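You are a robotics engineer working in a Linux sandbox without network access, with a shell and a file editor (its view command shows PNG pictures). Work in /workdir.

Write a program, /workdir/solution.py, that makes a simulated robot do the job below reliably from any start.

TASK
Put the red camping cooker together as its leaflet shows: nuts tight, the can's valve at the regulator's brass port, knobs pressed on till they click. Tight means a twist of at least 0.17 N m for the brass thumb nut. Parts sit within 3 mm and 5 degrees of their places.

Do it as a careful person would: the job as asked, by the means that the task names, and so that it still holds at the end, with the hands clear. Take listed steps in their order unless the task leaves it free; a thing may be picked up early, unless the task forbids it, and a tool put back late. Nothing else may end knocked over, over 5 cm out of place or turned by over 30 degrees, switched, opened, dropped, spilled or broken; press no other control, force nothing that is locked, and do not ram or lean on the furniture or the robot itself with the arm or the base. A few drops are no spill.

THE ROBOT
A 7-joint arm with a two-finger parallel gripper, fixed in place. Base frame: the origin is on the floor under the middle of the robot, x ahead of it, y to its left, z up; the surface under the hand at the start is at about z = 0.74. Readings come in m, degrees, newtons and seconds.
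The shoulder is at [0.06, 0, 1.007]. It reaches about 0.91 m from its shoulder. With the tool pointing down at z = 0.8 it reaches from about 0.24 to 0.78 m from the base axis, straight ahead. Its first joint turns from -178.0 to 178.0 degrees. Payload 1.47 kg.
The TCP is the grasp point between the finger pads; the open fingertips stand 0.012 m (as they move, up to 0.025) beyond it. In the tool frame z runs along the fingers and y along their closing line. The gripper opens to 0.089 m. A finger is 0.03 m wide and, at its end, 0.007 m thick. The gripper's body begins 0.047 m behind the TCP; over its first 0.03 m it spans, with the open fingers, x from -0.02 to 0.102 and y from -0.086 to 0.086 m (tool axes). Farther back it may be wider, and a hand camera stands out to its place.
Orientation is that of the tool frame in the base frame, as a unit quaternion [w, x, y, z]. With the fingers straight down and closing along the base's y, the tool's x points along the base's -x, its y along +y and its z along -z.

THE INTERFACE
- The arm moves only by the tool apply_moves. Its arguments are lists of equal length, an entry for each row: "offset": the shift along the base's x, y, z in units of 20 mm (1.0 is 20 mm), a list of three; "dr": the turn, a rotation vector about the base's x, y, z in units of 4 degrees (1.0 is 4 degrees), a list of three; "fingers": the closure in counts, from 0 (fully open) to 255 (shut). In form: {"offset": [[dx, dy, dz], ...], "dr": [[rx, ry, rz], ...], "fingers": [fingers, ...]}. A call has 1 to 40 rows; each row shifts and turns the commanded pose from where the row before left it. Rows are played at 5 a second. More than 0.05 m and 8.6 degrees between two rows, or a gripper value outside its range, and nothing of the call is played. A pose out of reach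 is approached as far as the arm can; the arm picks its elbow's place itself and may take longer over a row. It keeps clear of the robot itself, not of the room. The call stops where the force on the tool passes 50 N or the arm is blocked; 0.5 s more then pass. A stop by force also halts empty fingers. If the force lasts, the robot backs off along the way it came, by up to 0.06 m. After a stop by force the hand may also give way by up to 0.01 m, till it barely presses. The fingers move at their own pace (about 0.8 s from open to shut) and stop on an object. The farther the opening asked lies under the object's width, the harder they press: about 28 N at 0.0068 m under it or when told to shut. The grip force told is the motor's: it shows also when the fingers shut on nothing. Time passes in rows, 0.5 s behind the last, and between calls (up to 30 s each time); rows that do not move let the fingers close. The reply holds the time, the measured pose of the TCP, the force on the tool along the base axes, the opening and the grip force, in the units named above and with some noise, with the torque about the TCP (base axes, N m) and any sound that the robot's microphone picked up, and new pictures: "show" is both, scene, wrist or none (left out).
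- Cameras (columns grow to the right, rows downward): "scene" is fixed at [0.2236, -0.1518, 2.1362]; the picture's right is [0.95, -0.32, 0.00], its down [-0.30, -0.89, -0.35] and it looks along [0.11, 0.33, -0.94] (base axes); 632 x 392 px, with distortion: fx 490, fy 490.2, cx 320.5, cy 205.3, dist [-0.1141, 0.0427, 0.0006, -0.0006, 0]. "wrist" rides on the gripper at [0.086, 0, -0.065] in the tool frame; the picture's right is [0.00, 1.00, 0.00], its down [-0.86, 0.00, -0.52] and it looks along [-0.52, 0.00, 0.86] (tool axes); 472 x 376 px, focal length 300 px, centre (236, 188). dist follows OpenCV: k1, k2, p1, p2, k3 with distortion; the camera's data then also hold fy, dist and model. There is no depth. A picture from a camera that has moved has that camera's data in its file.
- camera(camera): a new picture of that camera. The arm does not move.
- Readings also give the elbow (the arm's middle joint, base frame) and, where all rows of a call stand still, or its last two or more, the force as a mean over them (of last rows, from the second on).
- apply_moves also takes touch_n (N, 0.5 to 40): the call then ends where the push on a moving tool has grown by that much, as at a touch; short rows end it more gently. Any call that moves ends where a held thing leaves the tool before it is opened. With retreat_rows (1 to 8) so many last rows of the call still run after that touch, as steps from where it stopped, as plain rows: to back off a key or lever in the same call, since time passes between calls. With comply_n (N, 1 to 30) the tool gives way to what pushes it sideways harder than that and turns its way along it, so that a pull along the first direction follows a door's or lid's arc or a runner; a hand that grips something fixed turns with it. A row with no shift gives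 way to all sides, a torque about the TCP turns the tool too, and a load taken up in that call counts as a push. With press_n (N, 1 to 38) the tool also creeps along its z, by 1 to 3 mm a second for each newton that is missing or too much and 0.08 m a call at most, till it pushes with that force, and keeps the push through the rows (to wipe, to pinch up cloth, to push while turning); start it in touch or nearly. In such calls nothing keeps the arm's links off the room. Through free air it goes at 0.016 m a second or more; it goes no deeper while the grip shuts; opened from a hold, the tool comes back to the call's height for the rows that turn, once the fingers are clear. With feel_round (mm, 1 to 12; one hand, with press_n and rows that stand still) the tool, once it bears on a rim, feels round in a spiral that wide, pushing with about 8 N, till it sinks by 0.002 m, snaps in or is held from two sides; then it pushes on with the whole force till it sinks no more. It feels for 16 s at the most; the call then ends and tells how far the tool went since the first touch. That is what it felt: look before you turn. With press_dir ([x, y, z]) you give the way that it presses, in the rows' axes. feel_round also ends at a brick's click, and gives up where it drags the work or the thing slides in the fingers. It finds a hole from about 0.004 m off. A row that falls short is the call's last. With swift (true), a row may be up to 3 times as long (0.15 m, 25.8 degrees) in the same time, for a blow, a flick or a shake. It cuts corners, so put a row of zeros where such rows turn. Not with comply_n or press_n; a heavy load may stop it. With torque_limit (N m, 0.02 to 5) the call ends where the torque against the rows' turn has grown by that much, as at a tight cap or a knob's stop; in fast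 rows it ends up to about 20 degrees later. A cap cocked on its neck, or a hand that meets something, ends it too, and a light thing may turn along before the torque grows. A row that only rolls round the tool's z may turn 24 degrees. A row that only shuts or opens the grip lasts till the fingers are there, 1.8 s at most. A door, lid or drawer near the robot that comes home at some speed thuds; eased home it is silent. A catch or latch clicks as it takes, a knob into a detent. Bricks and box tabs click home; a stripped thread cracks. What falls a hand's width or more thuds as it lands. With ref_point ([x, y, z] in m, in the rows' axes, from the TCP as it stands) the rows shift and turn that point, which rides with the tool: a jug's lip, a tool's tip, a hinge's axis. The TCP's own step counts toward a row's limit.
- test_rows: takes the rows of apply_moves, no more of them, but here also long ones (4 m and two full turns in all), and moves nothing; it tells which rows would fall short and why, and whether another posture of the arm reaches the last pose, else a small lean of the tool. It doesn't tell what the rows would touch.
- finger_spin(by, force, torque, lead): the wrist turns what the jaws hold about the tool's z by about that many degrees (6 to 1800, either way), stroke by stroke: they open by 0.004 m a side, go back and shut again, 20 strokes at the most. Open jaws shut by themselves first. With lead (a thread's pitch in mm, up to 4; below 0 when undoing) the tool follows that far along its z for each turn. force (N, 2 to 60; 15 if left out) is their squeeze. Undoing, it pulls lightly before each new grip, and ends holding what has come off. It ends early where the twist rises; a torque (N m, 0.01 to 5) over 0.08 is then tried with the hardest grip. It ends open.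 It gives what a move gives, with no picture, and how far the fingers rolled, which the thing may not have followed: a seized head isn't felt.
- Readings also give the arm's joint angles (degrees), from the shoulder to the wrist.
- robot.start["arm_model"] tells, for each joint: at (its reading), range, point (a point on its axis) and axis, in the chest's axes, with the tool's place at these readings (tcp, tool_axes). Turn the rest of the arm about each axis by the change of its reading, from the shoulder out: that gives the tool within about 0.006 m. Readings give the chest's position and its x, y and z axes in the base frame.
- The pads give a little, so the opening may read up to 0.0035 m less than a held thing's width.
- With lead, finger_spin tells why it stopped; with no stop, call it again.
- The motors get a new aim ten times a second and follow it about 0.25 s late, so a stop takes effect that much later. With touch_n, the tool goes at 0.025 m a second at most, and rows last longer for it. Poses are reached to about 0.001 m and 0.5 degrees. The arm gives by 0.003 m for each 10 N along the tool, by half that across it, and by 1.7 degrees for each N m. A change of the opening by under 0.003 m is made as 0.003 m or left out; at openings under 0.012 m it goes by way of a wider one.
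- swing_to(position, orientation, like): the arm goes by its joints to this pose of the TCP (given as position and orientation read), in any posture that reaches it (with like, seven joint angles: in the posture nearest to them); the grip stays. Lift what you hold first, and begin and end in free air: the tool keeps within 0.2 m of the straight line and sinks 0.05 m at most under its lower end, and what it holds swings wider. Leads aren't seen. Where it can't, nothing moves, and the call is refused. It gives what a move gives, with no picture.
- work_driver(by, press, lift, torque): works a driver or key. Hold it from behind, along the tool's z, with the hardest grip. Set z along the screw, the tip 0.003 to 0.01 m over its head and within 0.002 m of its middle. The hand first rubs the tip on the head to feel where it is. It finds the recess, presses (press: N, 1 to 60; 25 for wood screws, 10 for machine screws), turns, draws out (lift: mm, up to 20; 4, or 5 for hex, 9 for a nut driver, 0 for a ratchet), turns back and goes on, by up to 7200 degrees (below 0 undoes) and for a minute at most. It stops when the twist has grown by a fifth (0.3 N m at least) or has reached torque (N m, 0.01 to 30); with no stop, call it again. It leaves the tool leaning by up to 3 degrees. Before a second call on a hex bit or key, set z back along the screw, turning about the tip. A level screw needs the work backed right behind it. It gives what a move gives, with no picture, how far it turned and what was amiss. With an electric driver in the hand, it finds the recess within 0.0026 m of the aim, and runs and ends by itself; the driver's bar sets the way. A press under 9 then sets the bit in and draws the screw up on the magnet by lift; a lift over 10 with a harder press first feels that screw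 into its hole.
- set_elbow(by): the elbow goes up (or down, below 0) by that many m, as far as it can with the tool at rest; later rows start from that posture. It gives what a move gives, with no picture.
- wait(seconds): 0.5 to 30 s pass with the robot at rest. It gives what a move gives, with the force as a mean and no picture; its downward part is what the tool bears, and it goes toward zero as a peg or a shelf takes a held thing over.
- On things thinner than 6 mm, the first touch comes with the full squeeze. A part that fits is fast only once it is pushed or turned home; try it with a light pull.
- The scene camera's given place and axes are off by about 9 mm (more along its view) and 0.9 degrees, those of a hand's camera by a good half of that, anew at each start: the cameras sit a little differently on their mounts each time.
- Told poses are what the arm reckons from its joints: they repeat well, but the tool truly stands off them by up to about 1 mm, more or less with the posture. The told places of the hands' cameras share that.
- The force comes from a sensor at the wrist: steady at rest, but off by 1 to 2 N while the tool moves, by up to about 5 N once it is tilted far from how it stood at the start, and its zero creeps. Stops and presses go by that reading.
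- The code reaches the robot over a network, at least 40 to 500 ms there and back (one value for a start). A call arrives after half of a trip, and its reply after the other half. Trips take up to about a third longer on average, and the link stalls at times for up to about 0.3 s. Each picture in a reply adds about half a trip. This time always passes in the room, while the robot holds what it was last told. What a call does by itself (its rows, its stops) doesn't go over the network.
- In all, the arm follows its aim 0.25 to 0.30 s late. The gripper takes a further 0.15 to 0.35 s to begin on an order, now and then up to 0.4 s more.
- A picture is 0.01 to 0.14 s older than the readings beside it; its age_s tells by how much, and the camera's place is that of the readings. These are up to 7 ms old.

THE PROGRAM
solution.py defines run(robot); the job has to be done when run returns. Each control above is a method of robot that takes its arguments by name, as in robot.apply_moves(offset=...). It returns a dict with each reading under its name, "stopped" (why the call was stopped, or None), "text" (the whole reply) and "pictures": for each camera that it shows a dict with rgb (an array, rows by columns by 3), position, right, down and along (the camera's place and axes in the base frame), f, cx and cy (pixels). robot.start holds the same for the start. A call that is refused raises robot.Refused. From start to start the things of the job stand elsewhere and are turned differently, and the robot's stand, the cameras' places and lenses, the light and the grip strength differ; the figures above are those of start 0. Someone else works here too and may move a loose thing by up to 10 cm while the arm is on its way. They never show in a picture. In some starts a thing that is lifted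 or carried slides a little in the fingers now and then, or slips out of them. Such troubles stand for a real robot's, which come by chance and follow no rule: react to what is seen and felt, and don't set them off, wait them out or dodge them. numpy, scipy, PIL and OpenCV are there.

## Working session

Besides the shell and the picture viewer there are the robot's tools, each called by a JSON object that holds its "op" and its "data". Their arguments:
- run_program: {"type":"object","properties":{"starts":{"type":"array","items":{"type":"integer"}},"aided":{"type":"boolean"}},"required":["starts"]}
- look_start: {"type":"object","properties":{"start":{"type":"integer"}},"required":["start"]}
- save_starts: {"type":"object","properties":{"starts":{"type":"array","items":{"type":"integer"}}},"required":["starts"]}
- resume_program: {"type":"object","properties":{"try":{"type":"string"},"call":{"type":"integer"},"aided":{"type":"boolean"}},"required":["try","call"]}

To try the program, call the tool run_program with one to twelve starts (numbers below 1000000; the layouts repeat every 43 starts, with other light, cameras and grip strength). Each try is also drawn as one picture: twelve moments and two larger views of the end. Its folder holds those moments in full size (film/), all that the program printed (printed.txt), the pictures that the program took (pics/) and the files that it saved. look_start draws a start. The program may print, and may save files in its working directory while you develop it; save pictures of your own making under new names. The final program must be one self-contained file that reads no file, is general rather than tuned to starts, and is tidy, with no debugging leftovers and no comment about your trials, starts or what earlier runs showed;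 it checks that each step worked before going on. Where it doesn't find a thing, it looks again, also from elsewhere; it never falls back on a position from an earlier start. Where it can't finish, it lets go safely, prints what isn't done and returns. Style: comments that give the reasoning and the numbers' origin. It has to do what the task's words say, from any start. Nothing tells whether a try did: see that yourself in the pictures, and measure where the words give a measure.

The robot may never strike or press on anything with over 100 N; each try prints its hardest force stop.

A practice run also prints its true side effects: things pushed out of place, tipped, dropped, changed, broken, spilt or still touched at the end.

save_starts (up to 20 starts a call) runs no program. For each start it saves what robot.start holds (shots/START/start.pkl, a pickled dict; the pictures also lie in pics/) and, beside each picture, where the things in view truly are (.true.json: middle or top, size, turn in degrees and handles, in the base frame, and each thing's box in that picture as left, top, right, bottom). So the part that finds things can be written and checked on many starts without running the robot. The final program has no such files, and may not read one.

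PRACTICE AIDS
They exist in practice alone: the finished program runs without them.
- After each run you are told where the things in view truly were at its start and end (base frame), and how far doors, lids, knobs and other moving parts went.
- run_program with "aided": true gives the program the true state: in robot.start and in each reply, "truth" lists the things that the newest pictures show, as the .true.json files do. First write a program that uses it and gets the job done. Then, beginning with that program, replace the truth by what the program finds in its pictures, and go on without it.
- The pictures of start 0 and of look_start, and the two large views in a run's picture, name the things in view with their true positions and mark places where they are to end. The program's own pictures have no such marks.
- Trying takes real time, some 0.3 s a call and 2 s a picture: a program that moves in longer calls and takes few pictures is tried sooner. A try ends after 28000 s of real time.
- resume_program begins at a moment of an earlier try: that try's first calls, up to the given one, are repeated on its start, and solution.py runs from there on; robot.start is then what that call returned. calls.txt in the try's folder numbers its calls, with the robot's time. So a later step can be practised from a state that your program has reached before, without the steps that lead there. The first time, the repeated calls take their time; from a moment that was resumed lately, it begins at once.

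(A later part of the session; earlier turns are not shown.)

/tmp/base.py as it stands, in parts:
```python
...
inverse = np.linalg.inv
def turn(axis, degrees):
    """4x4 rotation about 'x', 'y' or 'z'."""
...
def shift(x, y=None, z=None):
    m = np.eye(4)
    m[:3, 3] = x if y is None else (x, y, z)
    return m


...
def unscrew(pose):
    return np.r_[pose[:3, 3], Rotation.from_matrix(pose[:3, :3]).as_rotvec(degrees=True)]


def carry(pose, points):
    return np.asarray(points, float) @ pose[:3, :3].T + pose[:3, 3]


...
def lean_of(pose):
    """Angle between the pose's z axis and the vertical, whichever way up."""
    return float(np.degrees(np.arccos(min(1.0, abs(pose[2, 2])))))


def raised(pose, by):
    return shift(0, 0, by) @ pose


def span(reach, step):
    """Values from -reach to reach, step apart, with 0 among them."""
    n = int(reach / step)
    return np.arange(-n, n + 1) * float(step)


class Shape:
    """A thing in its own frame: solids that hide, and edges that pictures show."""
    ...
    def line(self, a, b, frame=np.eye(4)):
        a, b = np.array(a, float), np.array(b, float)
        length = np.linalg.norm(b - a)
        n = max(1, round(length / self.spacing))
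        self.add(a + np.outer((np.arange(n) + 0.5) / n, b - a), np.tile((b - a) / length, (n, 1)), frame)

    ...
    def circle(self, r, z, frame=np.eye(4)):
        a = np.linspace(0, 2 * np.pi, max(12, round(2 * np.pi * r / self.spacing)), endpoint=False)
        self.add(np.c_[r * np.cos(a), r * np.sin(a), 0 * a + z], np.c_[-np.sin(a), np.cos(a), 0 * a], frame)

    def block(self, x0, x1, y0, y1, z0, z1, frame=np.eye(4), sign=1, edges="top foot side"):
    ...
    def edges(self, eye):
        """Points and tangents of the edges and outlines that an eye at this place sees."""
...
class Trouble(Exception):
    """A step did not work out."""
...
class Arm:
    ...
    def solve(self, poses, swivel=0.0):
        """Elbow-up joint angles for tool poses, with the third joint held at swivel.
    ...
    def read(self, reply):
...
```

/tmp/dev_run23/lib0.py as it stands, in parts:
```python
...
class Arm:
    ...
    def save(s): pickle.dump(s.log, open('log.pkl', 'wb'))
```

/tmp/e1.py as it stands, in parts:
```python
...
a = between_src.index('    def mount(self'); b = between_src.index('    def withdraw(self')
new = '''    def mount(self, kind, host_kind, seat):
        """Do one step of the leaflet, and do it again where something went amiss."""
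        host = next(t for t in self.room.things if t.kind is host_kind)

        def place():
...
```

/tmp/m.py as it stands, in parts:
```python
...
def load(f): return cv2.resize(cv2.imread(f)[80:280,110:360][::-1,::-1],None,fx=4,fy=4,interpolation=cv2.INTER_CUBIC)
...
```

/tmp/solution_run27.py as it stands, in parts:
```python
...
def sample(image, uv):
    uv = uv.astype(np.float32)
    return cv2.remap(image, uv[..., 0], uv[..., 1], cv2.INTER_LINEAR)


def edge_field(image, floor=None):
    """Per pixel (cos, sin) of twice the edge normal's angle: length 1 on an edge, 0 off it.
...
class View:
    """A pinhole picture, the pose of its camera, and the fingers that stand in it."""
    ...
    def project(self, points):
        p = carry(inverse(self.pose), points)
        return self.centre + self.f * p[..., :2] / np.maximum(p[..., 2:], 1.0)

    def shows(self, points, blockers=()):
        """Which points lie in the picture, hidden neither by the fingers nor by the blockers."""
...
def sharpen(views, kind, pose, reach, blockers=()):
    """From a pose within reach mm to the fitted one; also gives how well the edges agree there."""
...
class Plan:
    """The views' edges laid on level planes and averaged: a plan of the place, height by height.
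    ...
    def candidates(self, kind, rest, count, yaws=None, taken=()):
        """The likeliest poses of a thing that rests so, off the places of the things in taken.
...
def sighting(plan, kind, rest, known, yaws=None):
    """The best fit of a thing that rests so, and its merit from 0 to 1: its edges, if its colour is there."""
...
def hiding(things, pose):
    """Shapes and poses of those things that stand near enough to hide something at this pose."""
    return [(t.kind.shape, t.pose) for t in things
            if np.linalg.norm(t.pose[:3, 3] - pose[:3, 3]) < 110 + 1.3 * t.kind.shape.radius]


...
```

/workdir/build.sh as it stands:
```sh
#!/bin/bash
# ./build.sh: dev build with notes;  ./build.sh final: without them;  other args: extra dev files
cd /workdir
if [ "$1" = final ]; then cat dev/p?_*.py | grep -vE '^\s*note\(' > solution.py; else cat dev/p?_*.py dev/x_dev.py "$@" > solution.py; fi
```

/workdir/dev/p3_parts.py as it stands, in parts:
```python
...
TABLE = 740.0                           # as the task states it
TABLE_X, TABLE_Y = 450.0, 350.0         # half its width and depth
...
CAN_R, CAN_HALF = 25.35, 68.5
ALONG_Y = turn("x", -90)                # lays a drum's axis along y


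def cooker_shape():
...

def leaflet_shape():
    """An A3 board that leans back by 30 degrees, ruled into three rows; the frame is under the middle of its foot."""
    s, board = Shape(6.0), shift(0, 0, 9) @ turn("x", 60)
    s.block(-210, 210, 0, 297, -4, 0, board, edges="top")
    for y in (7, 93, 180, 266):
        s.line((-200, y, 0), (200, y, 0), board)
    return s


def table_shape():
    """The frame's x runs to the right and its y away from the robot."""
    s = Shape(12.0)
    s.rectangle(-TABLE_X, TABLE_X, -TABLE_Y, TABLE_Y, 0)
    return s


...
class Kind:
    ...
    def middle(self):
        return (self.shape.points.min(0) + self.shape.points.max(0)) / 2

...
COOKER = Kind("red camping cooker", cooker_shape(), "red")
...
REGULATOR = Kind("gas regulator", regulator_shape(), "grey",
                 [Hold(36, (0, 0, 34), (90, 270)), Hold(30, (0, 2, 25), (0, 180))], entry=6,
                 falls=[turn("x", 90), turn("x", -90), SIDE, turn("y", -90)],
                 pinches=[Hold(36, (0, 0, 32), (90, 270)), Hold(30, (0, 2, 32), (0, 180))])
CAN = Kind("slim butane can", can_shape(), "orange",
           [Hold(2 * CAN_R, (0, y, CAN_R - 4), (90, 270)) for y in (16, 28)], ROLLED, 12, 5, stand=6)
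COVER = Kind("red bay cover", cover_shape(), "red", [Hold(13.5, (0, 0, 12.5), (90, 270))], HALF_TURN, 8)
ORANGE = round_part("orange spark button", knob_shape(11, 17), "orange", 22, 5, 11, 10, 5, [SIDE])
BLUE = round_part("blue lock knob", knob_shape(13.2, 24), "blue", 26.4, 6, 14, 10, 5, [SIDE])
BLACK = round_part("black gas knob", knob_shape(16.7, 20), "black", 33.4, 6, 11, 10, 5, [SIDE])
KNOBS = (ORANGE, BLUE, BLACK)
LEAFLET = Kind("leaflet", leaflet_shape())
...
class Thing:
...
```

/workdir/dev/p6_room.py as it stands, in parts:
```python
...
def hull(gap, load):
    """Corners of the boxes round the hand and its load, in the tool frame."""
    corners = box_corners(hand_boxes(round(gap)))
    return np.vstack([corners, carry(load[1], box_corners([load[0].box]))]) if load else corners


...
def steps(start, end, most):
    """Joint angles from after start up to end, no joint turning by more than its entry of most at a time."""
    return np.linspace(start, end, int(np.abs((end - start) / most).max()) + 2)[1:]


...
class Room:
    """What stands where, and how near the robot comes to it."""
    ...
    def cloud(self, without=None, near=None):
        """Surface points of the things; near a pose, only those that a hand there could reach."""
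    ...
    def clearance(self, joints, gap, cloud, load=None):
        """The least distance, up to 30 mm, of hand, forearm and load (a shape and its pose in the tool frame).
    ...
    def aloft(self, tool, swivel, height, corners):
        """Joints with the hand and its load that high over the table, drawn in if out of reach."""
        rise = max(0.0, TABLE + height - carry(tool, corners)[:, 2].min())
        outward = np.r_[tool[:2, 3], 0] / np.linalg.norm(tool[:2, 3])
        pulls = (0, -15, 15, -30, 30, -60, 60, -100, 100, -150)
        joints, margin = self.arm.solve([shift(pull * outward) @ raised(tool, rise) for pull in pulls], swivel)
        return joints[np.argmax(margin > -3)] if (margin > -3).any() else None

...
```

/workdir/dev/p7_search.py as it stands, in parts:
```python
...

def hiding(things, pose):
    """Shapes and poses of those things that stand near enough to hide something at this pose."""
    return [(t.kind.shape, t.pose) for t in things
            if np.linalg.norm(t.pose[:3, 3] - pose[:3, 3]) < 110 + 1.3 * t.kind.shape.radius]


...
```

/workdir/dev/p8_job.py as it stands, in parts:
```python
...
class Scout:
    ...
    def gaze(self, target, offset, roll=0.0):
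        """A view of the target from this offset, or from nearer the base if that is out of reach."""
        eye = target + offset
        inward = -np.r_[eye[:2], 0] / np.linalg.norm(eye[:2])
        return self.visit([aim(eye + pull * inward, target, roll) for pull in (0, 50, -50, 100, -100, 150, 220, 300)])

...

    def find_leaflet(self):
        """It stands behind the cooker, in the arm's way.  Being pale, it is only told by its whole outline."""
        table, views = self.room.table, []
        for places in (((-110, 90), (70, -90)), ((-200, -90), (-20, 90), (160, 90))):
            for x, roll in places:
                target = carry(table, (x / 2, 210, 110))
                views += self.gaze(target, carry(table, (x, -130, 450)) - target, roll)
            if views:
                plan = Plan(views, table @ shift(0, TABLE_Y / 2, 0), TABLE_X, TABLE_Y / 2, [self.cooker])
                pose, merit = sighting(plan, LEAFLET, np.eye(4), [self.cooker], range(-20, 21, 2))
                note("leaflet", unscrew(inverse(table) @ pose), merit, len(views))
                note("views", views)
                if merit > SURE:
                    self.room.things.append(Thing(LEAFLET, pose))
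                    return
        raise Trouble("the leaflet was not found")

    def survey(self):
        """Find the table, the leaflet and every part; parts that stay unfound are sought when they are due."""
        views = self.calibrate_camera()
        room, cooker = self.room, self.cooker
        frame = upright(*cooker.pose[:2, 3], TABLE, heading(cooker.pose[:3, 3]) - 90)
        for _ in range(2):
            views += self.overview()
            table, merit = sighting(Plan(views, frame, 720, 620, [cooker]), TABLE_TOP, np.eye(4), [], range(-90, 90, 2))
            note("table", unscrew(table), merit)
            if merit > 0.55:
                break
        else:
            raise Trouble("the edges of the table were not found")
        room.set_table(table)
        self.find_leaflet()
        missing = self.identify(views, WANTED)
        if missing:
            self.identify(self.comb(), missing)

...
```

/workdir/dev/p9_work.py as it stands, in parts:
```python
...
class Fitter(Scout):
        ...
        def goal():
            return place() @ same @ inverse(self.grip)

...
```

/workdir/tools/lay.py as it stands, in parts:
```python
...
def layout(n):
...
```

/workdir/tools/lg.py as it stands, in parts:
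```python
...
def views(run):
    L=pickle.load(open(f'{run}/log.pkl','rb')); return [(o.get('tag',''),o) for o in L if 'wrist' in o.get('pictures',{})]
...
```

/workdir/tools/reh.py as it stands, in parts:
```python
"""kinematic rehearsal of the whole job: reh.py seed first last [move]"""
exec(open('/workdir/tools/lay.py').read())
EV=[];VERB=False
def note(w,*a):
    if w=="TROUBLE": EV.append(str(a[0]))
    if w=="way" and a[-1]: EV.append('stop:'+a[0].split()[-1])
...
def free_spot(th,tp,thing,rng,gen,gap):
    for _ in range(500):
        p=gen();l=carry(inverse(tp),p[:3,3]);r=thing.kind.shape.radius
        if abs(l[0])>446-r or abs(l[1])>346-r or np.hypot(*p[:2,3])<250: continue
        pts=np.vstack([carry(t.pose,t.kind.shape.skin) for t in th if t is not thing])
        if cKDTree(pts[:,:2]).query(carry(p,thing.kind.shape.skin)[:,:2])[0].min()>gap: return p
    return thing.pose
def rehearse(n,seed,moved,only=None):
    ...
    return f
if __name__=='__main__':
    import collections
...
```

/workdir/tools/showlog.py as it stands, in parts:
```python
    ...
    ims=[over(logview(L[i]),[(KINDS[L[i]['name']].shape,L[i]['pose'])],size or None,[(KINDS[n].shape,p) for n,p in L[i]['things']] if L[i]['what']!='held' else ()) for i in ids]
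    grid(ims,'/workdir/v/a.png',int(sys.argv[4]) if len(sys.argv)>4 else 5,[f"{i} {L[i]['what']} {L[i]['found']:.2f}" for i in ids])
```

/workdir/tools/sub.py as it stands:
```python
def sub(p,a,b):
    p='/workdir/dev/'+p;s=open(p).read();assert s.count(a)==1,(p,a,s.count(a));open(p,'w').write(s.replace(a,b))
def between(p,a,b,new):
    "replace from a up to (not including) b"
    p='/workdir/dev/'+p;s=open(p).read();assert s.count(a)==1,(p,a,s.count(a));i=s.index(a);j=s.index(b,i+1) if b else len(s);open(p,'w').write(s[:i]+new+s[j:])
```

```bash
cd /workdir && grep -H -E "leaflet|table|cooker " runs/033_*/notes.txt | cut -c1-200
```

```text
runs/033_start11/notes.txt:  t=8 cooker [464.1 360.5 748.    0.   -0.  -45.3] 0.81
runs/033_start11/notes.txt:  t=55 table [506.8 393.5 740.    0.   -0.  -44.9] 0.75
runs/033_start11/notes.txt:  t=71 leaflet [-322.8  117.3    0.    -0.    -0.    -4.3] 0.59 2
runs/033_start2/notes.txt:  t=8 cooker [518.9 -72.6 748.    0.    0.  -91.3] 0.83
runs/033_start2/notes.txt:  t=57 table [585.3 -79.8 740.    0.   -0.  -89.8] 0.72
runs/033_start2/notes.txt:  t=71 leaflet [-80.5 110.5  -0.   -0.    0.   -6.7] 0.59 2
runs/033_start27/notes.txt:  t=8 cooker [545.2 -71.3 756.    0.    0.  -89.4] 0.81
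runs/033_start27/notes.txt:  t=53 table [585.6 -80.4 740.   -0.    0.  -90.1] 0.75
runs/033_start27/notes.txt:  t=68 leaflet [-81.   95.9   0.   -0.    0.   -0.6] 0.64 2
runs/033_start3/notes.txt:  t=9 cooker [543.9  26.3 740.    0.   -0.  -91.8] 0.75
runs/033_start3/notes.txt:  t=71 table [585.9  19.6 740.   -0.   -0.  -90. ] 0.68
runs/033_start3/notes.txt:  t=88 leaflet [ -8.9 143.    0.    0.   -0.    0.3] 0.57 2
runs/033_start64/notes.txt:  t=7 cooker [ 416.2  428.8  748.     0.    -0.  -146.4] 0.85
runs/033_start64/notes.txt:  t=65 table [435.1 466.3 740.    0.   -0.  -45.1] 0.61
runs/033_start64/notes.txt:  t=82 leaflet [ -9.4 139.8  -0.   -0.    0.   -0.5] 0.58 2
runs/033_start66/notes.txt:  t=7 cooker [544.5 -63.8 740.    0.    0.  -90. ] 0.83
runs/033_start66/notes.txt:  t=69 table [586.1 -79.7 740.   -0.   -0.  -90.2] 0.74
runs/033_start66/notes.txt:  t=87 leaflet [-54.1 110.6   0.    0.    0.    4.1] 0.67 2
runs/033_start71/notes.txt:  t=9 cooker [477.  384.7 748.    0.    0.  134.6] 0.78
runs/033_start71/notes.txt:  t=75 table [505.  394.8 740.    0.    0.  -45. ] 0.73
runs/033_start71/notes.txt:  t=93 leaflet [-11.2 142.1  -0.   -0.    0.   -0.9] 0.61 2
runs/033_start72/notes.txt:  t=7 cooker [467.4 422.5 732.   -0.    0.  -44.7] 0.83
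runs/033_start72/notes.txt:  t=73 table [506.  463.8 740.   -0.    0.  -45.2] 0.70
runs/033_start72/notes.txt:  t=90 leaflet [-220.5  121.9    0.     0.     0.    -3.6] 0.51 2
```

```bash
cd /workdir && cat > /tmp/b.py <<'E'
exec(open('/workdir/tools/lay.py').read())
from PIL import Image
def lv(s,run=33):
    D=pickle.load(open(f'/workdir/runs/{run:03d}_start{s}/views.pkl','rb'));V=[]
    for im,pose,tool,gap,f in D['views']:
        v=View(dict(rgb=im,f=f,cx=236.,cy=188.),pose,tool,gap);v.image=im.astype('f');v.field,v.floor=edge_field(v.image);V.append(v)
    return D,V
if __name__=='__main__':
  out=[]
  for s in (11,72,2,3,27,64,66,71):
    D,V=lv(s); table=D['table']; ck=Thing(COOKER,D['cooker'])
    plan = Plan(V, table @ shift(0, TABLE_Y / 2, 0), TABLE_X, TABLE_Y / 2, [ck])
    K=LEAFLET
    poses,cell=plan.candidates(K,np.eye(4),5,range(-20,21,2),[ck])
    R=[sharpen(V,K,p,1.5*cell,hiding([ck],p)) for p in poses]
    print(s,[(unscrew(inverse(table)@p)[[0,1,5]].round(0).tolist(),round(m,2)) for p,m in R])
    p=max(R,key=lambda r:r[1])[0]
    if s in (11,72):
        row=[]
        for v in V:
            im=v.image.astype('u1').copy()
            for u in v.project(carry(p,v.edges(K.shape,p,hiding([ck],p))[0])): cv2.circle(im,tuple(map(int,u)),1,(0,255,0),-1)
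            row.append(im)
        out.append(np.hstack(row))
  Image.fromarray(np.vstack(out)).save('/workdir/v/a.png')
E
python /tmp/b.py
```

```text
11 [([-104.0, 102.0, -4.0], 0.5), ([-165.0, 106.0, -4.0], 0.47), ([-242.0, 111.0, -4.0], 0.46), ([-4.0, 96.0, -3.0], 0.41), ([-323.0, 117.0, -4.0], 0.59)]
72 [([-156.0, 118.0, -2.0], 0.44), ([-81.0, 115.0, -3.0], 0.43), ([-2.0, 111.0, -3.0], 0.39), ([-221.0, 122.0, -4.0], 0.51), ([-319.0, 128.0, -3.0], 0.56)]
2 [([-81.0, 110.0, -7.0], 0.58), ([-135.0, 116.0, -7.0], 0.4), ([31.0, 98.0, -6.0], 0.4), ([-211.0, 126.0, -8.0], 0.38), ([90.0, 91.0, -6.0], 0.3)]
3 [([-9.0, 143.0, 0.0], 0.57), ([-72.0, 143.0, 0.0], 0.35), ([71.0, 144.0, 1.0], 0.37), ([126.0, 145.0, 1.0], 0.33), ([-150.0, 142.0, 0.0], 0.34)]
27 [([-81.0, 96.0, -1.0], 0.64), ([-192.0, 97.0, -1.0], 0.57), ([-292.0, 98.0, -1.0], 0.56), ([26.0, 95.0, -1.0], 0.42), ([-357.0, 95.0, 1.0], 0.32)]
64 [([-9.0, 140.0, -0.0], 0.58), ([-117.0, 140.0, -0.0], 0.39), ([48.0, 139.0, -0.0], 0.34), ([-148.0, 140.0, -0.0], 0.31), ([114.0, 137.0, -1.0], 0.31)]
66 [([-54.0, 111.0, 4.0], 0.66), ([53.0, 119.0, 4.0], 0.45), ([-114.0, 105.0, 4.0], 0.48), ([-195.0, 102.0, 3.0], 0.42), ([127.0, 124.0, 4.0], 0.35)]
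71 [([-11.0, 142.0, -1.0], 0.61), ([-65.0, 143.0, -1.0], 0.37), ([54.0, 141.0, -1.0], 0.37), ([-150.0, 144.0, -1.0], 0.34), ([124.0, 140.0, -1.0], 0.34)]
```

View /workdir/v/a.png

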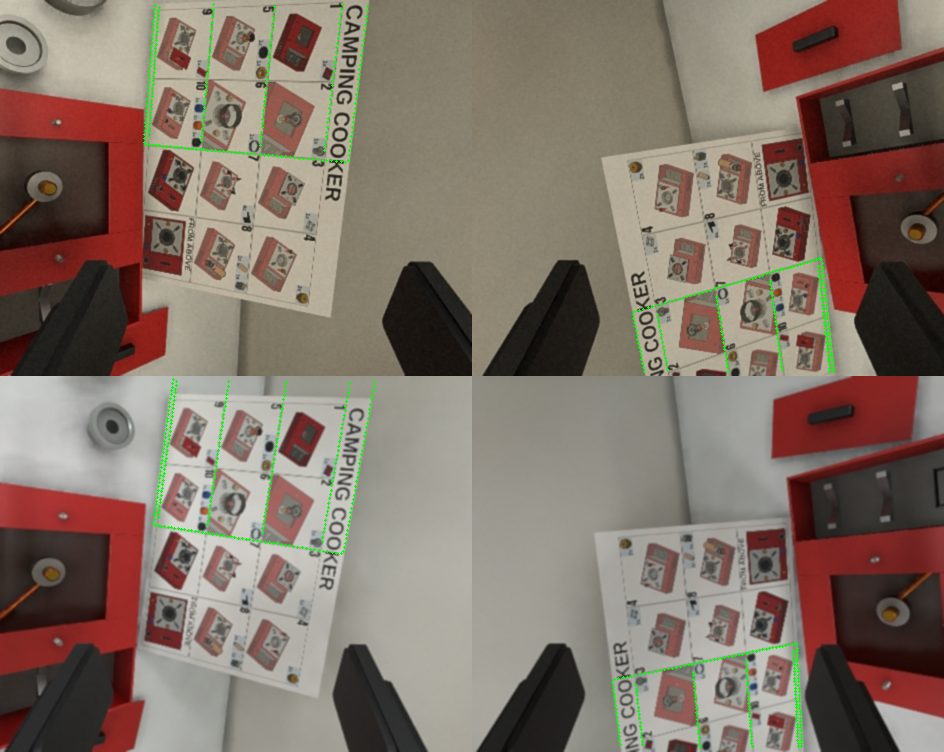

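```bash
cd /workdir && cat > /tmp/c.py <<'E'
__name__='x'
exec(open('/tmp/b.py').read())
BOARD=shift(0,0,9)@turn('x',60)
def inked(views,pose,blockers):
    xs = span(600, 5)
    spots = carry(pose @ BOARD, [(x, y, 0) for x in xs for y in range(100, 260, 5)])
    ink = np.max([view.shows(spots, blockers) * np.linalg.norm(sample(view.field, view.project(spots)[None])[0], axis=1) for view in views], axis=0)
    ink = np.convolve(ink.reshape(len(xs), -1).mean(1), np.full(80,1/80), "same")
    return pose @ shift(xs[ink.argmax()], 0, 0), ink.max()
for s,run in [(s,33) for s in (11,72,2,3,27,64,66,71)]+[(72,32),(64,32)]:
    D,V=lv(s,run); table=D['table']; ck=Thing(COOKER,D['cooker'])
    plan = Plan(V, table @ shift(0, TABLE_Y / 2, 0), TABLE_X, TABLE_Y / 2, [ck])
    p,m=sighting(plan, LEAFLET, np.eye(4), [ck], range(-20, 21, 2))
    q,ink=inked(V,p,hiding([ck],p))
    q2,m2=sharpen(V,LEAFLET,q,12,hiding([ck],q))
    f=lambda p:unscrew(inverse(table)@p)[[0,1,5]].round(0).tolist()
    print(s,f(p),round(m,2),f(q),round(float(ink),2),f(q2),round(m2,2))
E
python /tmp/c.py
```

```text
11 [-323.0, 117.0, -4.0] 0.59 [-98.0, 100.0, -4.0] 0.5 [-113.0, 103.0, -4.0] 0.58
72 [-319.0, 128.0, -3.0] 0.56 [-95.0, 115.0, -3.0] 0.58 [-109.0, 117.0, -3.0] 0.61
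2 [-81.0, 110.0, -7.0] 0.58 [-66.0, 109.0, -7.0] 0.52 [-80.0, 111.0, -7.0] 0.59
3 [-9.0, 143.0, 0.0] 0.57 [6.0, 143.0, 0.0] 0.51 [-9.0, 143.0, 0.0] 0.57
27 [-81.0, 96.0, -1.0] 0.64 [-66.0, 96.0, -1.0] 0.51 [-81.0, 96.0, -1.0] 0.64
64 [-9.0, 140.0, -0.0] 0.58 [6.0, 140.0, -0.0] 0.51 [-10.0, 140.0, -0.0] 0.59
66 [-54.0, 111.0, 4.0] 0.66 [-39.0, 112.0, 4.0] 0.56 [-54.0, 111.0, 4.0] 0.67
71 [-11.0, 142.0, -1.0] 0.61 [4.0, 142.0, -1.0] 0.58 [-11.0, 142.0, -1.0] 0.61
72 [-109.0, 116.0, -3.0] 0.72 [-94.0, 115.0, -3.0] 0.55 [-108.0, 116.0, -3.0] 0.72
64 [-9.0, 139.0, -0.0] 0.69 [6.0, 139.0, -0.0] 0.52 [-9.0, 139.0, -0.0] 0.68
```

```bash
cd /workdir && python - <<'E'
exec(open('tools/sub.py').read())
between('p3_parts.py','def leaflet_shape():','def table_shape','''def leaflet_shape():
    """An A3 board, ruled into three rows; the frame is under the middle of its foot."""
    s = Shape(6.0)
    s.block(-210, 210, 0, 297, -4, 0, PAGE, edges="top")
    for y in (7, 93, 180, 266):
        s.line((-200, y, 0), (200, y, 0), PAGE)
    return s


''')
sub('p3_parts.py','''ALONG_Y = turn("x", -90)                # lays a drum's axis along y
''','''ALONG_Y = turn("x", -90)                # lays a drum's axis along y
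PAGE = shift(0, 0, 9) @ turn("x", 60)   # the leaflet's face, which leans back
''')
sub('p7_search.py','def hiding(things, pose):','''def on_print(views, pose, blockers):
    """Slide the leaflet along its foot onto its print, since its pale ends hardly show against the wall.

    The two upper rows of drawings are 400 mm wide and lie 15 mm right of its middle.  Also gives
    how dense the edges are there: about 0.5 on the print, under 0.1 on a bare wall.
    """
    xs = span(600, 5)
    spots = carry(pose @ PAGE, list(itertools.product(xs, range(100, 260, 5), [0])))
    ink = np.max([view.shows(spots, blockers) * np.linalg.norm(sample(view.field, view.project(spots)[None])[0], axis=1)
                  for view in views], axis=0)
    ink = np.convolve(ink.reshape(len(xs), -1).mean(1), np.full(80, 1 / 80), "same")
    return pose @ shift(xs[ink.argmax()] - 15, 0, 0), ink.max()


def hiding(things, pose):''')
between('p8_job.py','    def find_leaflet(self):','    def survey(self):','''    def find_leaflet(self):
        """It stands behind the cooker, where the hand and the forearm have to keep clear of it."""
        table, views = self.room.table, []
        for places in (((-110, 90), (70, -90)), ((-200, -90), (-20, 90), (160, 90))):
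            for x, roll in places:
                target = carry(table, (x / 2, 210, 110))
                views += self.gaze(target, carry(table, (x, -130, 450)) - target, roll)
            if views:
                plan = Plan(views, table @ shift(0, TABLE_Y / 2, 0), TABLE_X, TABLE_Y / 2, [self.cooker])
                pose, edges = sighting(plan, LEAFLET, np.eye(4), [self.cooker], range(-20, 21, 2))
                pose, ink = on_print(views, pose, hiding([self.cooker], pose))
                note("leaflet", unscrew(inverse(table) @ pose), edges, ink, len(views))
                if min(edges, ink) > 0.35:
                    self.room.things.append(Thing(LEAFLET, pose))
                    return
        raise Trouble("the leaflet was not found")

''')
E
./build.sh; cat tools/reh.py; cat tools/lay.py | head -60
```

```text
"""kinematic rehearsal of the whole job: reh.py seed first last [move]"""
exec(open('/workdir/tools/lay.py').read())
EV=[];VERB=False
def note(w,*a):
    if w=="TROUBLE": EV.append(str(a[0]))
    if w=="way" and a[-1]: EV.append('stop:'+a[0].split()[-1])
class V: pass
class SimArm(Arm):
    def move(s,goal=None,step=25,still=0,**o):
        s.gap=s.opening
        if goal is not None:
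            q,m=s.solve([goal],s.job.room.swivel)
            if m[0]<-8: EV.append(f'REACH{m[0]:.0f}')
            if m[0]>-90: s.joints=q[0]
            s.tool=goal.copy(); s.probe([s.joints],False)
    def probe(s,qs,swing):
        j=s.job;cloud=j.room.cloud(j.held) if swing else np.zeros((0,3));load=j.held and swing and (j.held.kind.shape,j.grip)
        c=min(j.room.clearance(q,s.gap,cloud,load or None) for q in qs)
        if VERB: print('  ',j.now and j.now.name,'swing' if swing else 'move',bool(j.held),qs[-1].round(),carry(inverse(j.room.table),s.forward(qs[-1][None])[0][0][:3,3]).round(),round(c,1))
        if c<(1 if swing else -1): EV.append(f'CLOSE{"s" if swing else "m"}{c:.0f}:{j.now.name.split()[-1] if j.now else ""}')
    def swing(s,q):
        s.probe(np.linspace(s.joints,q,12)[1:],True); s.joints=q; s.tool=s.forward(q[None])[0][0]; s.n+=1
    def look(s):
        v=V();v.tool=s.tool;v.pose=s.tool@MOUNT;return v
class Sim(Fitter):
    now=None
    def holding(s): s.arm.gap=s.pick.width; return True
    def follow(s,v): s.held.pose=v.tool@s.grip
    def refit(s,thing,views,*a):
        if thing.kind is PAN_ARM and thing.lost and len(views)==1 and a[0]: EV.append('1view:take')
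        return 1
    def check(s,thing,place):
        views=[s.arm.look()];side=heading(views[0].pose[:3,3]-thing.pose[:3,3])
        if not s.close_up(carry(place(),thing.kind.middle),[side+x for x in (90,-90)]): EV.append('noview:'+thing.kind.name)
        thing.mounted=True
    def in_sight(s,*a): return False
    def refit_cooker(s,*a): pass
    def lower(s,goal): s.arm.move(goal); s.arm.clicked=True; return 0
    def screw_down(s): return True
    def seek(s,kind):
        t=[t for t in s.room.things if t.kind is kind and not t.mounted][0];t.lost=False;return t
def free_spot(th,tp,thing,rng,gen,gap):
    for _ in range(500):
        p=gen();l=carry(inverse(tp),p[:3,3]);r=thing.kind.shape.radius
        if abs(l[0])>446-r or abs(l[1])>346-r or np.hypot(*p[:2,3])<250: continue
        pts=np.vstack([carry(t.pose,t.kind.shape.skin) for t in th if t is not thing])
        if cKDTree(pts[:,:2]).query(carry(p,thing.kind.shape.skin)[:,:2])[0].min()>gap: return p
    return thing.pose
def rehearse(n,seed,moved,only=None):
    rng=np.random.default_rng(1000*seed+n);th,tp=layout(n);EV.clear()
    for k in (BLACK,ORANGE,BLUE):
        if not any(t.kind is k for t in th):
            t=Thing(k,np.eye(4));t.pose=free_spot(th,tp,t,rng,lambda:tp@shift(rng.uniform(280,435),rng.uniform(-310,70),0),35);th.append(t)
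    f=Sim(FakeRobot(n));f.arm.__class__=SimArm;f.arm.job=f;f.arm.n=0;f.room.things=sorted(th,key=lambda t:t.kind is not COOKER);f.room.set_table(tp)
    f.cooker=f.room.things[0];f.cooker.mounted=True;f.arm.swing(folded(heading(f.cooker.pose[:3,3]),0));EV.clear()
    for st in STEPS:
        f.now=st[0]
        due=[t for t in f.room.things if t.kind is st[0] and not t.mounted]
        if not due: continue
        if only and st[0] not in only: due[0].pose=[h for h in th if h.kind is st[1]][0].pose@st[2];due[0].mounted=True;continue
        if moved and st[0] not in (PAN_ARM,CAN):
            t=f.seek(st[0])
            def gen():
                a=rng.uniform(0,6.28);return shift(rng.uniform(50,100)*np.array([np.cos(a),np.sin(a),0]))@t.pose
            t.pose=free_spot(f.room.things,tp,t,rng,gen,15)
        try: f.mount(*st)
        except Trouble as e:
            t=f.seek(st[0]);EV.append(f'FAILED {st[0].name} at {carry(inverse(tp),t.pose[:3,3])[:2].round()} r={np.hypot(*t.pose[:2,3]):.0f}')
            f.held=None;t.pose=[h for h in th if h.kind is st[1]][0].pose@st[2];t.mounted=True
            q=folded(heading(f.cooker.pose[:3,3]),0);f.arm.joints=q;f.arm.tool=f.arm.forward(q[None])[0][0]
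    f.now=None
    try: f.withdraw()
    except Trouble as e: EV.append('WITHDRAW '+str(e))
    return f
if __name__=='__main__':
    import collections
    seed,a,b=map(int,sys.argv[1:4])
    for n in range(a,b):
        t=time.time();f=rehearse(n,seed,len(sys.argv)>4)
        if EV: print(n,f'{time.time()-t:.0f}s',dict(collections.Counter(EV)),flush=True)
exec(open('/workdir/tools/sv.py').read());exec(open('/workdir/dev/x_dev.py').read())
def layout_table(n):
    f='/workdir/dev/tb43.pkl';TB=pickle.load(open(f,'rb')) if os.path.exists(f) else {}
    if n not in TB:
        r=FakeRobot(n);p=r.start['pictures']['scene'];v=View(p,camera_pose(p));T=truths(n)
        c=[t for t in T if t['name']==COOKER.name][0];cp=upright(*(1000*np.array(c['centre'][:2])),TABLE,c['yaw'])
        q,_=sharpen([v],COOKER,cp,40);off=shift(cp[:3,3]-q[:3,3])
        sq=c['centre'][1]<.2;best=None
        for y in ((-180,-130,-80,-30,20,70,120) if sq else range(-150,151,50)):
            g=upright(585,y,TABLE,-90) if sq else upright(541,429,TABLE,-45)@shift(y,0,0)
            P=nearby(inverse(off)@g,60,3,(-1,0,1));s=sweep([v],TABLE_TOP.shape,P)
            if best is None or s.max()>best[0]: best=(s.max(),off@P[s.argmax()],g)
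        TB[n]=upright(*best[1][:2,3],TABLE,-90 if sq else -45);pickle.dump(TB,open(f,'wb'))
    return TB[n]
def layout(n):
    things=[]
    for t in truths(n):
        if t['name'] not in KINDS: continue
        k=KINDS[t['name']];p=upright(1000*t['centre'][0],1000*t['centre'][1],TABLE+k.stand,t['yaw'])
        if k is PAN_ARM: p=p@shift(15.5,0,0)
        if k is REGULATOR: p=p@shift(0,-2,0)
        things.append(Thing(k,p))
    a=[t.pose for t in things if t.kind is PAN_ARM]
    if len(a)==4: things.append(Thing(RACK,upright(*np.mean([(p@shift(-15.5,0,0))[:2,3] for p in a],0),TABLE,heading(a[0][:3,0]))))
    things+=[Thing(CAN_REST,raised(t.pose,-6)) for t in things if t.kind is CAN]
    tp=layout_table(n);things.append(Thing(LEAFLET,tp@shift(-10,135,0)))
    return things,tp
def staged(n,upto=None):
    th,tp=layout(n);room=Room(Arm(FakeRobot(n)));room.things=th
    room.set_table(tp)
    for kind,host,seat in STEPS:
        c=[t for t in th if t.kind is kind and not t.mounted]
        if not c: continue
        t=c[0];S=[h for h in th if h.kind is host][0].pose@seat
        if kind is upto: return room,t,S,tp
        t.pose=S;t.mounted=True
```

```bash
cd /workdir && export OMP_NUM_THREADS=1 OPENBLAS_NUM_THREADS=1; (python tools/reh.py 1 0 22 > /tmp/r1.txt 2>&1 & python tools/reh.py 1 22 43 > /tmp/r2.txt 2>&1; wait); cat /tmp/r1.txt /tmp/r2.txt | cut -c1-260
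```

```text
3 19s {'stop:nut': 1}
4 19s {'stop:nut': 1}
5 19s {'stop:can': 1}
7 20s {'stop:can': 1}
9 19s {'stop:can': 1}
12 20s {'the arm found no clear way to a pose': 1}
14 23s {'there is no room to take the slim butane can and put it in its place': 1, 'FAILED slim butane can at [363.   7.] r=847': 1}
15 19s {'stop:can': 1, 'REACH-99': 1}
17 20s {'stop:can': 1, 'CLOSEs-10:cover': 1}
18 18s {'stop:regulator': 1}
20 20s {'stop:nut': 1}
21 38s {'the arm found no clear way to a pose': 6, 'FAILED orange spark button at [ 434. -267.] r=556': 1}
26 18s {'stop:nut': 1}
31 18s {'stop:nut': 1}
32 19s {'stop:nut': 1}
34 37s {'the arm found no clear way to a pose': 6, 'FAILED orange spark button at [ 432. -249.] r=567': 1}
38 19s {'stop:can': 1}
```

```bash
cd /workdir && export OMP_NUM_THREADS=1; cat > /tmp/d.py <<'E'
__name__='x'
exec(open('/workdir/tools/reh.py').read())
import traceback
orig=Room.route
def route(self,goal,swivel,held=None,load=None):
    try: return orig(self,goal,swivel,held,load)
    except NoWay as e:
        arm=self.arm;cloud=self.cloud(held);corners=hull(arm.gap,load)
        j,m=arm.solve([goal],swivel)
        print('NOWAY',e,'sw',swivel,'held',held and held.kind.name,'from',carry(inverse(self.table),arm.tool[:3,3]).round(),round(lean_of(arm.tool)),'to',carry(inverse(self.table),goal[:3,3]).round(),round(lean_of(goal)),'m',m.round(),'clear',[round(self.clearance(q,arm.gap,cloud,load),1) for q in (arm.joints,j[0])],arm.joints.round(),j[0].round())
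        for h in (75,150):
            st=[self.aloft(arm.tool,self.swivel,h,corners),self.aloft(goal,swivel,h,corners)]
            print('   ',h,[None if q is None else (q.round().tolist(),round(self.clearance(q,arm.gap,cloud,load),1)) for q in st])
            if all(q is not None for q in st):
                print('      ',[round(min(self.clearance(q,arm.gap,cloud,load) for q in steps(a,b,(2,2,3,3,6,6,12))),1) for a,b in zip([arm.joints]+st,st+[j[0]])])
        raise
Room.route=route
TRIES=1
rehearse(int(sys.argv[1]),1,False,[ORANGE,BLUE,BLACK]);print(EV)
E
python /tmp/d.py 21 | cut -c1-330; python /tmp/d.py 12 | cut -c1-330
```

```text
NOWAY there is no clear way for the arm sw 0 held orange spark button from [ 433. -267.   79.] 20 to [-69.  75. 148.] 20 m [36.] clear [np.float64(8.3), np.float64(24.8)] [  -2.   12.    0.  134.  -36.   24. -105.] [  59.   35.    0.   86.  -18.   44. -128.]
    75 [([-1.0, 8.0, 0.0, 133.0, -31.0, 28.0, -110.0], np.float64(8.3)), ([59.0, 35.0, 0.0, 86.0, -18.0, 44.0, -128.0], np.float64(24.8))]
       [np.float64(7.9), np.float64(-8.2), np.float64(24.8)]
    150 [([1.0, -1.0, 0.0, 130.0, -23.0, 39.0, -118.0], np.float64(8.3)), ([59.0, 33.0, 0.0, 84.0, -17.0, 49.0, -130.0], np.float64(30.0))]
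       [np.float64(2.8), np.float64(12.5), np.float64(24.8)]
NOWAY there is no clear way for the arm sw 30 held orange spark button from [ 433. -267.   79.] 20 to [-69.  75. 148.] 20 m [35.] clear [np.float64(8.3), np.float64(24.8)] [  -2.   12.    0.  134.  -36.   24. -105.] [  37.   39.   30.   85.  -41.   51. -116.]
    75 [([-1.0, 8.0, 0.0, 133.0, -31.0, 28.0, -110.0], np.float64(8.3)), ([37.0, 39.0, 30.0, 85.0, -41.0, 51.0, -116.0], np.float64(24.8))]
       [np.float64(7.9), np.float64(-6.5), np.float64(24.8)]
    150 [([1.0, -1.0, 0.0, 130.0, -23.0, 39.0, -118.0], np.float64(8.3)), ([37.0, 37.0, 30.0, 83.0, -38.0, 55.0, -119.0], np.float64(30.0))]
       [np.float64(2.8), np.float64(16.8), np.float64(24.8)]
NOWAY there is no clear way for the arm sw -30 held orange spark button from [ 433. -267.   79.] 20 to [-69.  75. 148.] 20 m [25.] clear [np.float64(8.3), np.float64(24.8)] [  -2.   12.    0.  134.  -36.   24. -105.] [  82.   39.  -30.   87.    8.   43. -143.]
    75 [([-1.0, 8.0, 0.0, 133.0, -31.0, 28.0, -110.0], np.float64(8.3)), ([82.0, 39.0, -30.0, 87.0, 8.0, 43.0, -143.0], np.float64(24.8))]
       [np.float64(7.9), np.float64(-7.2), np.float64(24.8)]
    150 [([1.0, -1.0, 0.0, 130.0, -23.0, 39.0, -118.0], np.float64(8.3)), ([82.0, 36.0, -30.0, 84.0, 6.0, 48.0, -143.0], np.float64(30.0))]
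       [np.float64(2.8), np.float64(10.7), np.float64(24.8)]
['the arm found no clear way to a pose', 'FAILED orange spark button at [ 434. -267.] r=556']
NOWAY there is no clear way for the arm sw 0 held orange spark button from [ 370. -260.   75.] 0 to [-109. -122.  144.] 0 m [29.] clear [np.float64(6.4), np.float64(21.0)] [-53.   8.   0. 135.  -0.  37.  -8.] [ 18.  -3.   0. 135.  -0.  48.   6.]
    75 [([-53.0, 4.0, 0.0, 134.0, -0.0, 42.0, -8.0], np.float64(6.4)), ([18.0, -3.0, 0.0, 135.0, -0.0, 48.0, 6.0], np.float64(21.0))]
       [np.float64(6.1), np.float64(-0.8), np.float64(21.0)]
    150 [([-53.0, -3.0, 0.0, 129.0, -0.0, 55.0, -8.0], np.float64(6.4)), ([18.0, -6.0, 0.0, 132.0, -0.0, 54.0, 6.0], np.float64(28.2))]
       [np.float64(3.2), np.float64(17.5), np.float64(21.0)]
NOWAY there is no clear way for the arm sw 30 held orange spark button from [ 370. -260.   75.] 0 to [-109. -122.  144.] 0 m [29.] clear [np.float64(6.4), np.float64(21.0)] [-53.   8.   0. 135.  -0.  37.  -8.] [-12.  -3.  30. 135.   2.  48.   4.]
    75 [([-53.0, 4.0, 0.0, 134.0, -0.0, 42.0, -8.0], np.float64(6.4)), ([-12.0, -3.0, 30.0, 135.0, 2.0, 48.0, 4.0], np.float64(21.0))]
       [np.float64(6.1), np.float64(-0.2), np.float64(21.0)]
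    150 [([-53.0, -3.0, 0.0, 129.0, -0.0, 55.0, -8.0], np.float64(6.4)), ([-13.0, -7.0, 30.0, 132.0, 4.0, 54.0, 3.0], np.float64(28.2))]
       [np.float64(3.2), np.float64(25.8), np.float64(21.0)]
NOWAY there is no clear way for the arm sw -30 held orange spark button from [ 370. -260.   75.] 0 to [-109. -122.  144.] 0 m [29.] clear [np.float64(6.4), np.float64(21.0)] [-53.   8.   0. 135.  -0.  37.  -8.] [ 48.  -3. -30. 135.  -2.  48.   8.]
    75 [([-53.0, 4.0, 0.0, 134.0, -0.0, 42.0, -8.0], np.float64(6.4)), ([48.0, -3.0, -30.0, 135.0, -2.0, 48.0, 8.0], np.float64(21.0))]
       [np.float64(6.1), np.float64(-1.2), np.float64(21.0)]
    150 [([-53.0, -3.0, 0.0, 129.0, -0.0, 55.0, -8.0], np.float64(6.4)), ([49.0, -7.0, -30.0, 132.0, -4.0, 54.0, 9.0], np.float64(28.2))]
       [np.float64(3.2), np.float64(14.2), np.float64(21.0)]
['the arm found no clear way to a pose', 'FAILED orange spark button at [ 370. -260.] r=474']
```

```bash
cd /workdir && export OMP_NUM_THREADS=1; python - <<'E'
exec(open('tools/sub.py').read())
between('p6_room.py','    def aloft(self','    def route(self','''    def aloft(self, tool, swivel, height, corners):
        """Joints with the hand and its load that high over the table and off the walls, drawn in if out of reach."""
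        tool = raised(tool, max(0.0, TABLE + height - carry(tool, corners)[:, 2].min()))
        for wall in self.walls:
            tool = shift(wall[:3] * max(0.0, 30 - (carry(tool, corners) @ wall[:3]).min() - wall[3])) @ tool
        outward = np.r_[tool[:2, 3], 0] / np.linalg.norm(tool[:2, 3])
        pulls = (0, -15, 15, -30, 30, -60, 60, -100, 100, -150)
        joints, margin = self.arm.solve([shift(pull * outward) @ tool for pull in pulls], swivel)
        return joints[np.argmax(margin > -3)] if (margin > -3).any() else None

''')
E
./build.sh; for n in 21 12 34; do python /tmp/d.py $n | cut -c1-330; done
cat > /tmp/e.py <<'E'
__name__='x'
exec(open('/workdir/tools/reh.py').read())
n=14
rng=np.random.default_rng(1000+n);th,tp=layout(n)
print([t.kind.name for t in th if t.kind in KNOBS])
f=rehearse(n,1,False,[CAN]);print(EV)
rng=np.random.default_rng(1000+n);th,tp=layout(n)
for k in (BLACK,ORANGE,BLUE):
    if not any(t.kind is k for t in th):
        t=Thing(k,np.eye(4));t.pose=free_spot(th,tp,t,rng,lambda:tp@shift(rng.uniform(280,435),rng.uniform(-310,70),0),35);th.append(t)
for t in th:
    if t.kind in KNOBS+(CAN,COVER,REGULATOR): print(t.kind.name,unscrew(inverse(tp)@t.pose)[[0,1,5]].round())
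E
python /tmp/e.py; grep -h -o '"name": "[a-z ]*\(knob\|button\)"' shots/14/pics/*.true.json shots/14/*.true.json 2>/dev/null
```

```text
[]
[]
[]
['black gas knob']
['there is no room to take the slim butane can and put it in its place', 'FAILED slim butane can at [363.   7.] r=847']
gas regulator [ 372. -150.    4.]
slim butane can [363.   7.  32.]
red bay cover [223.  13.   4.]
black gas knob [ 294. -292.  -12.]
orange spark button [ 359. -221.    0.]
blue lock knob [ 295. -193.    0.]
"name": "black gas knob"
"name": "black gas knob"
```

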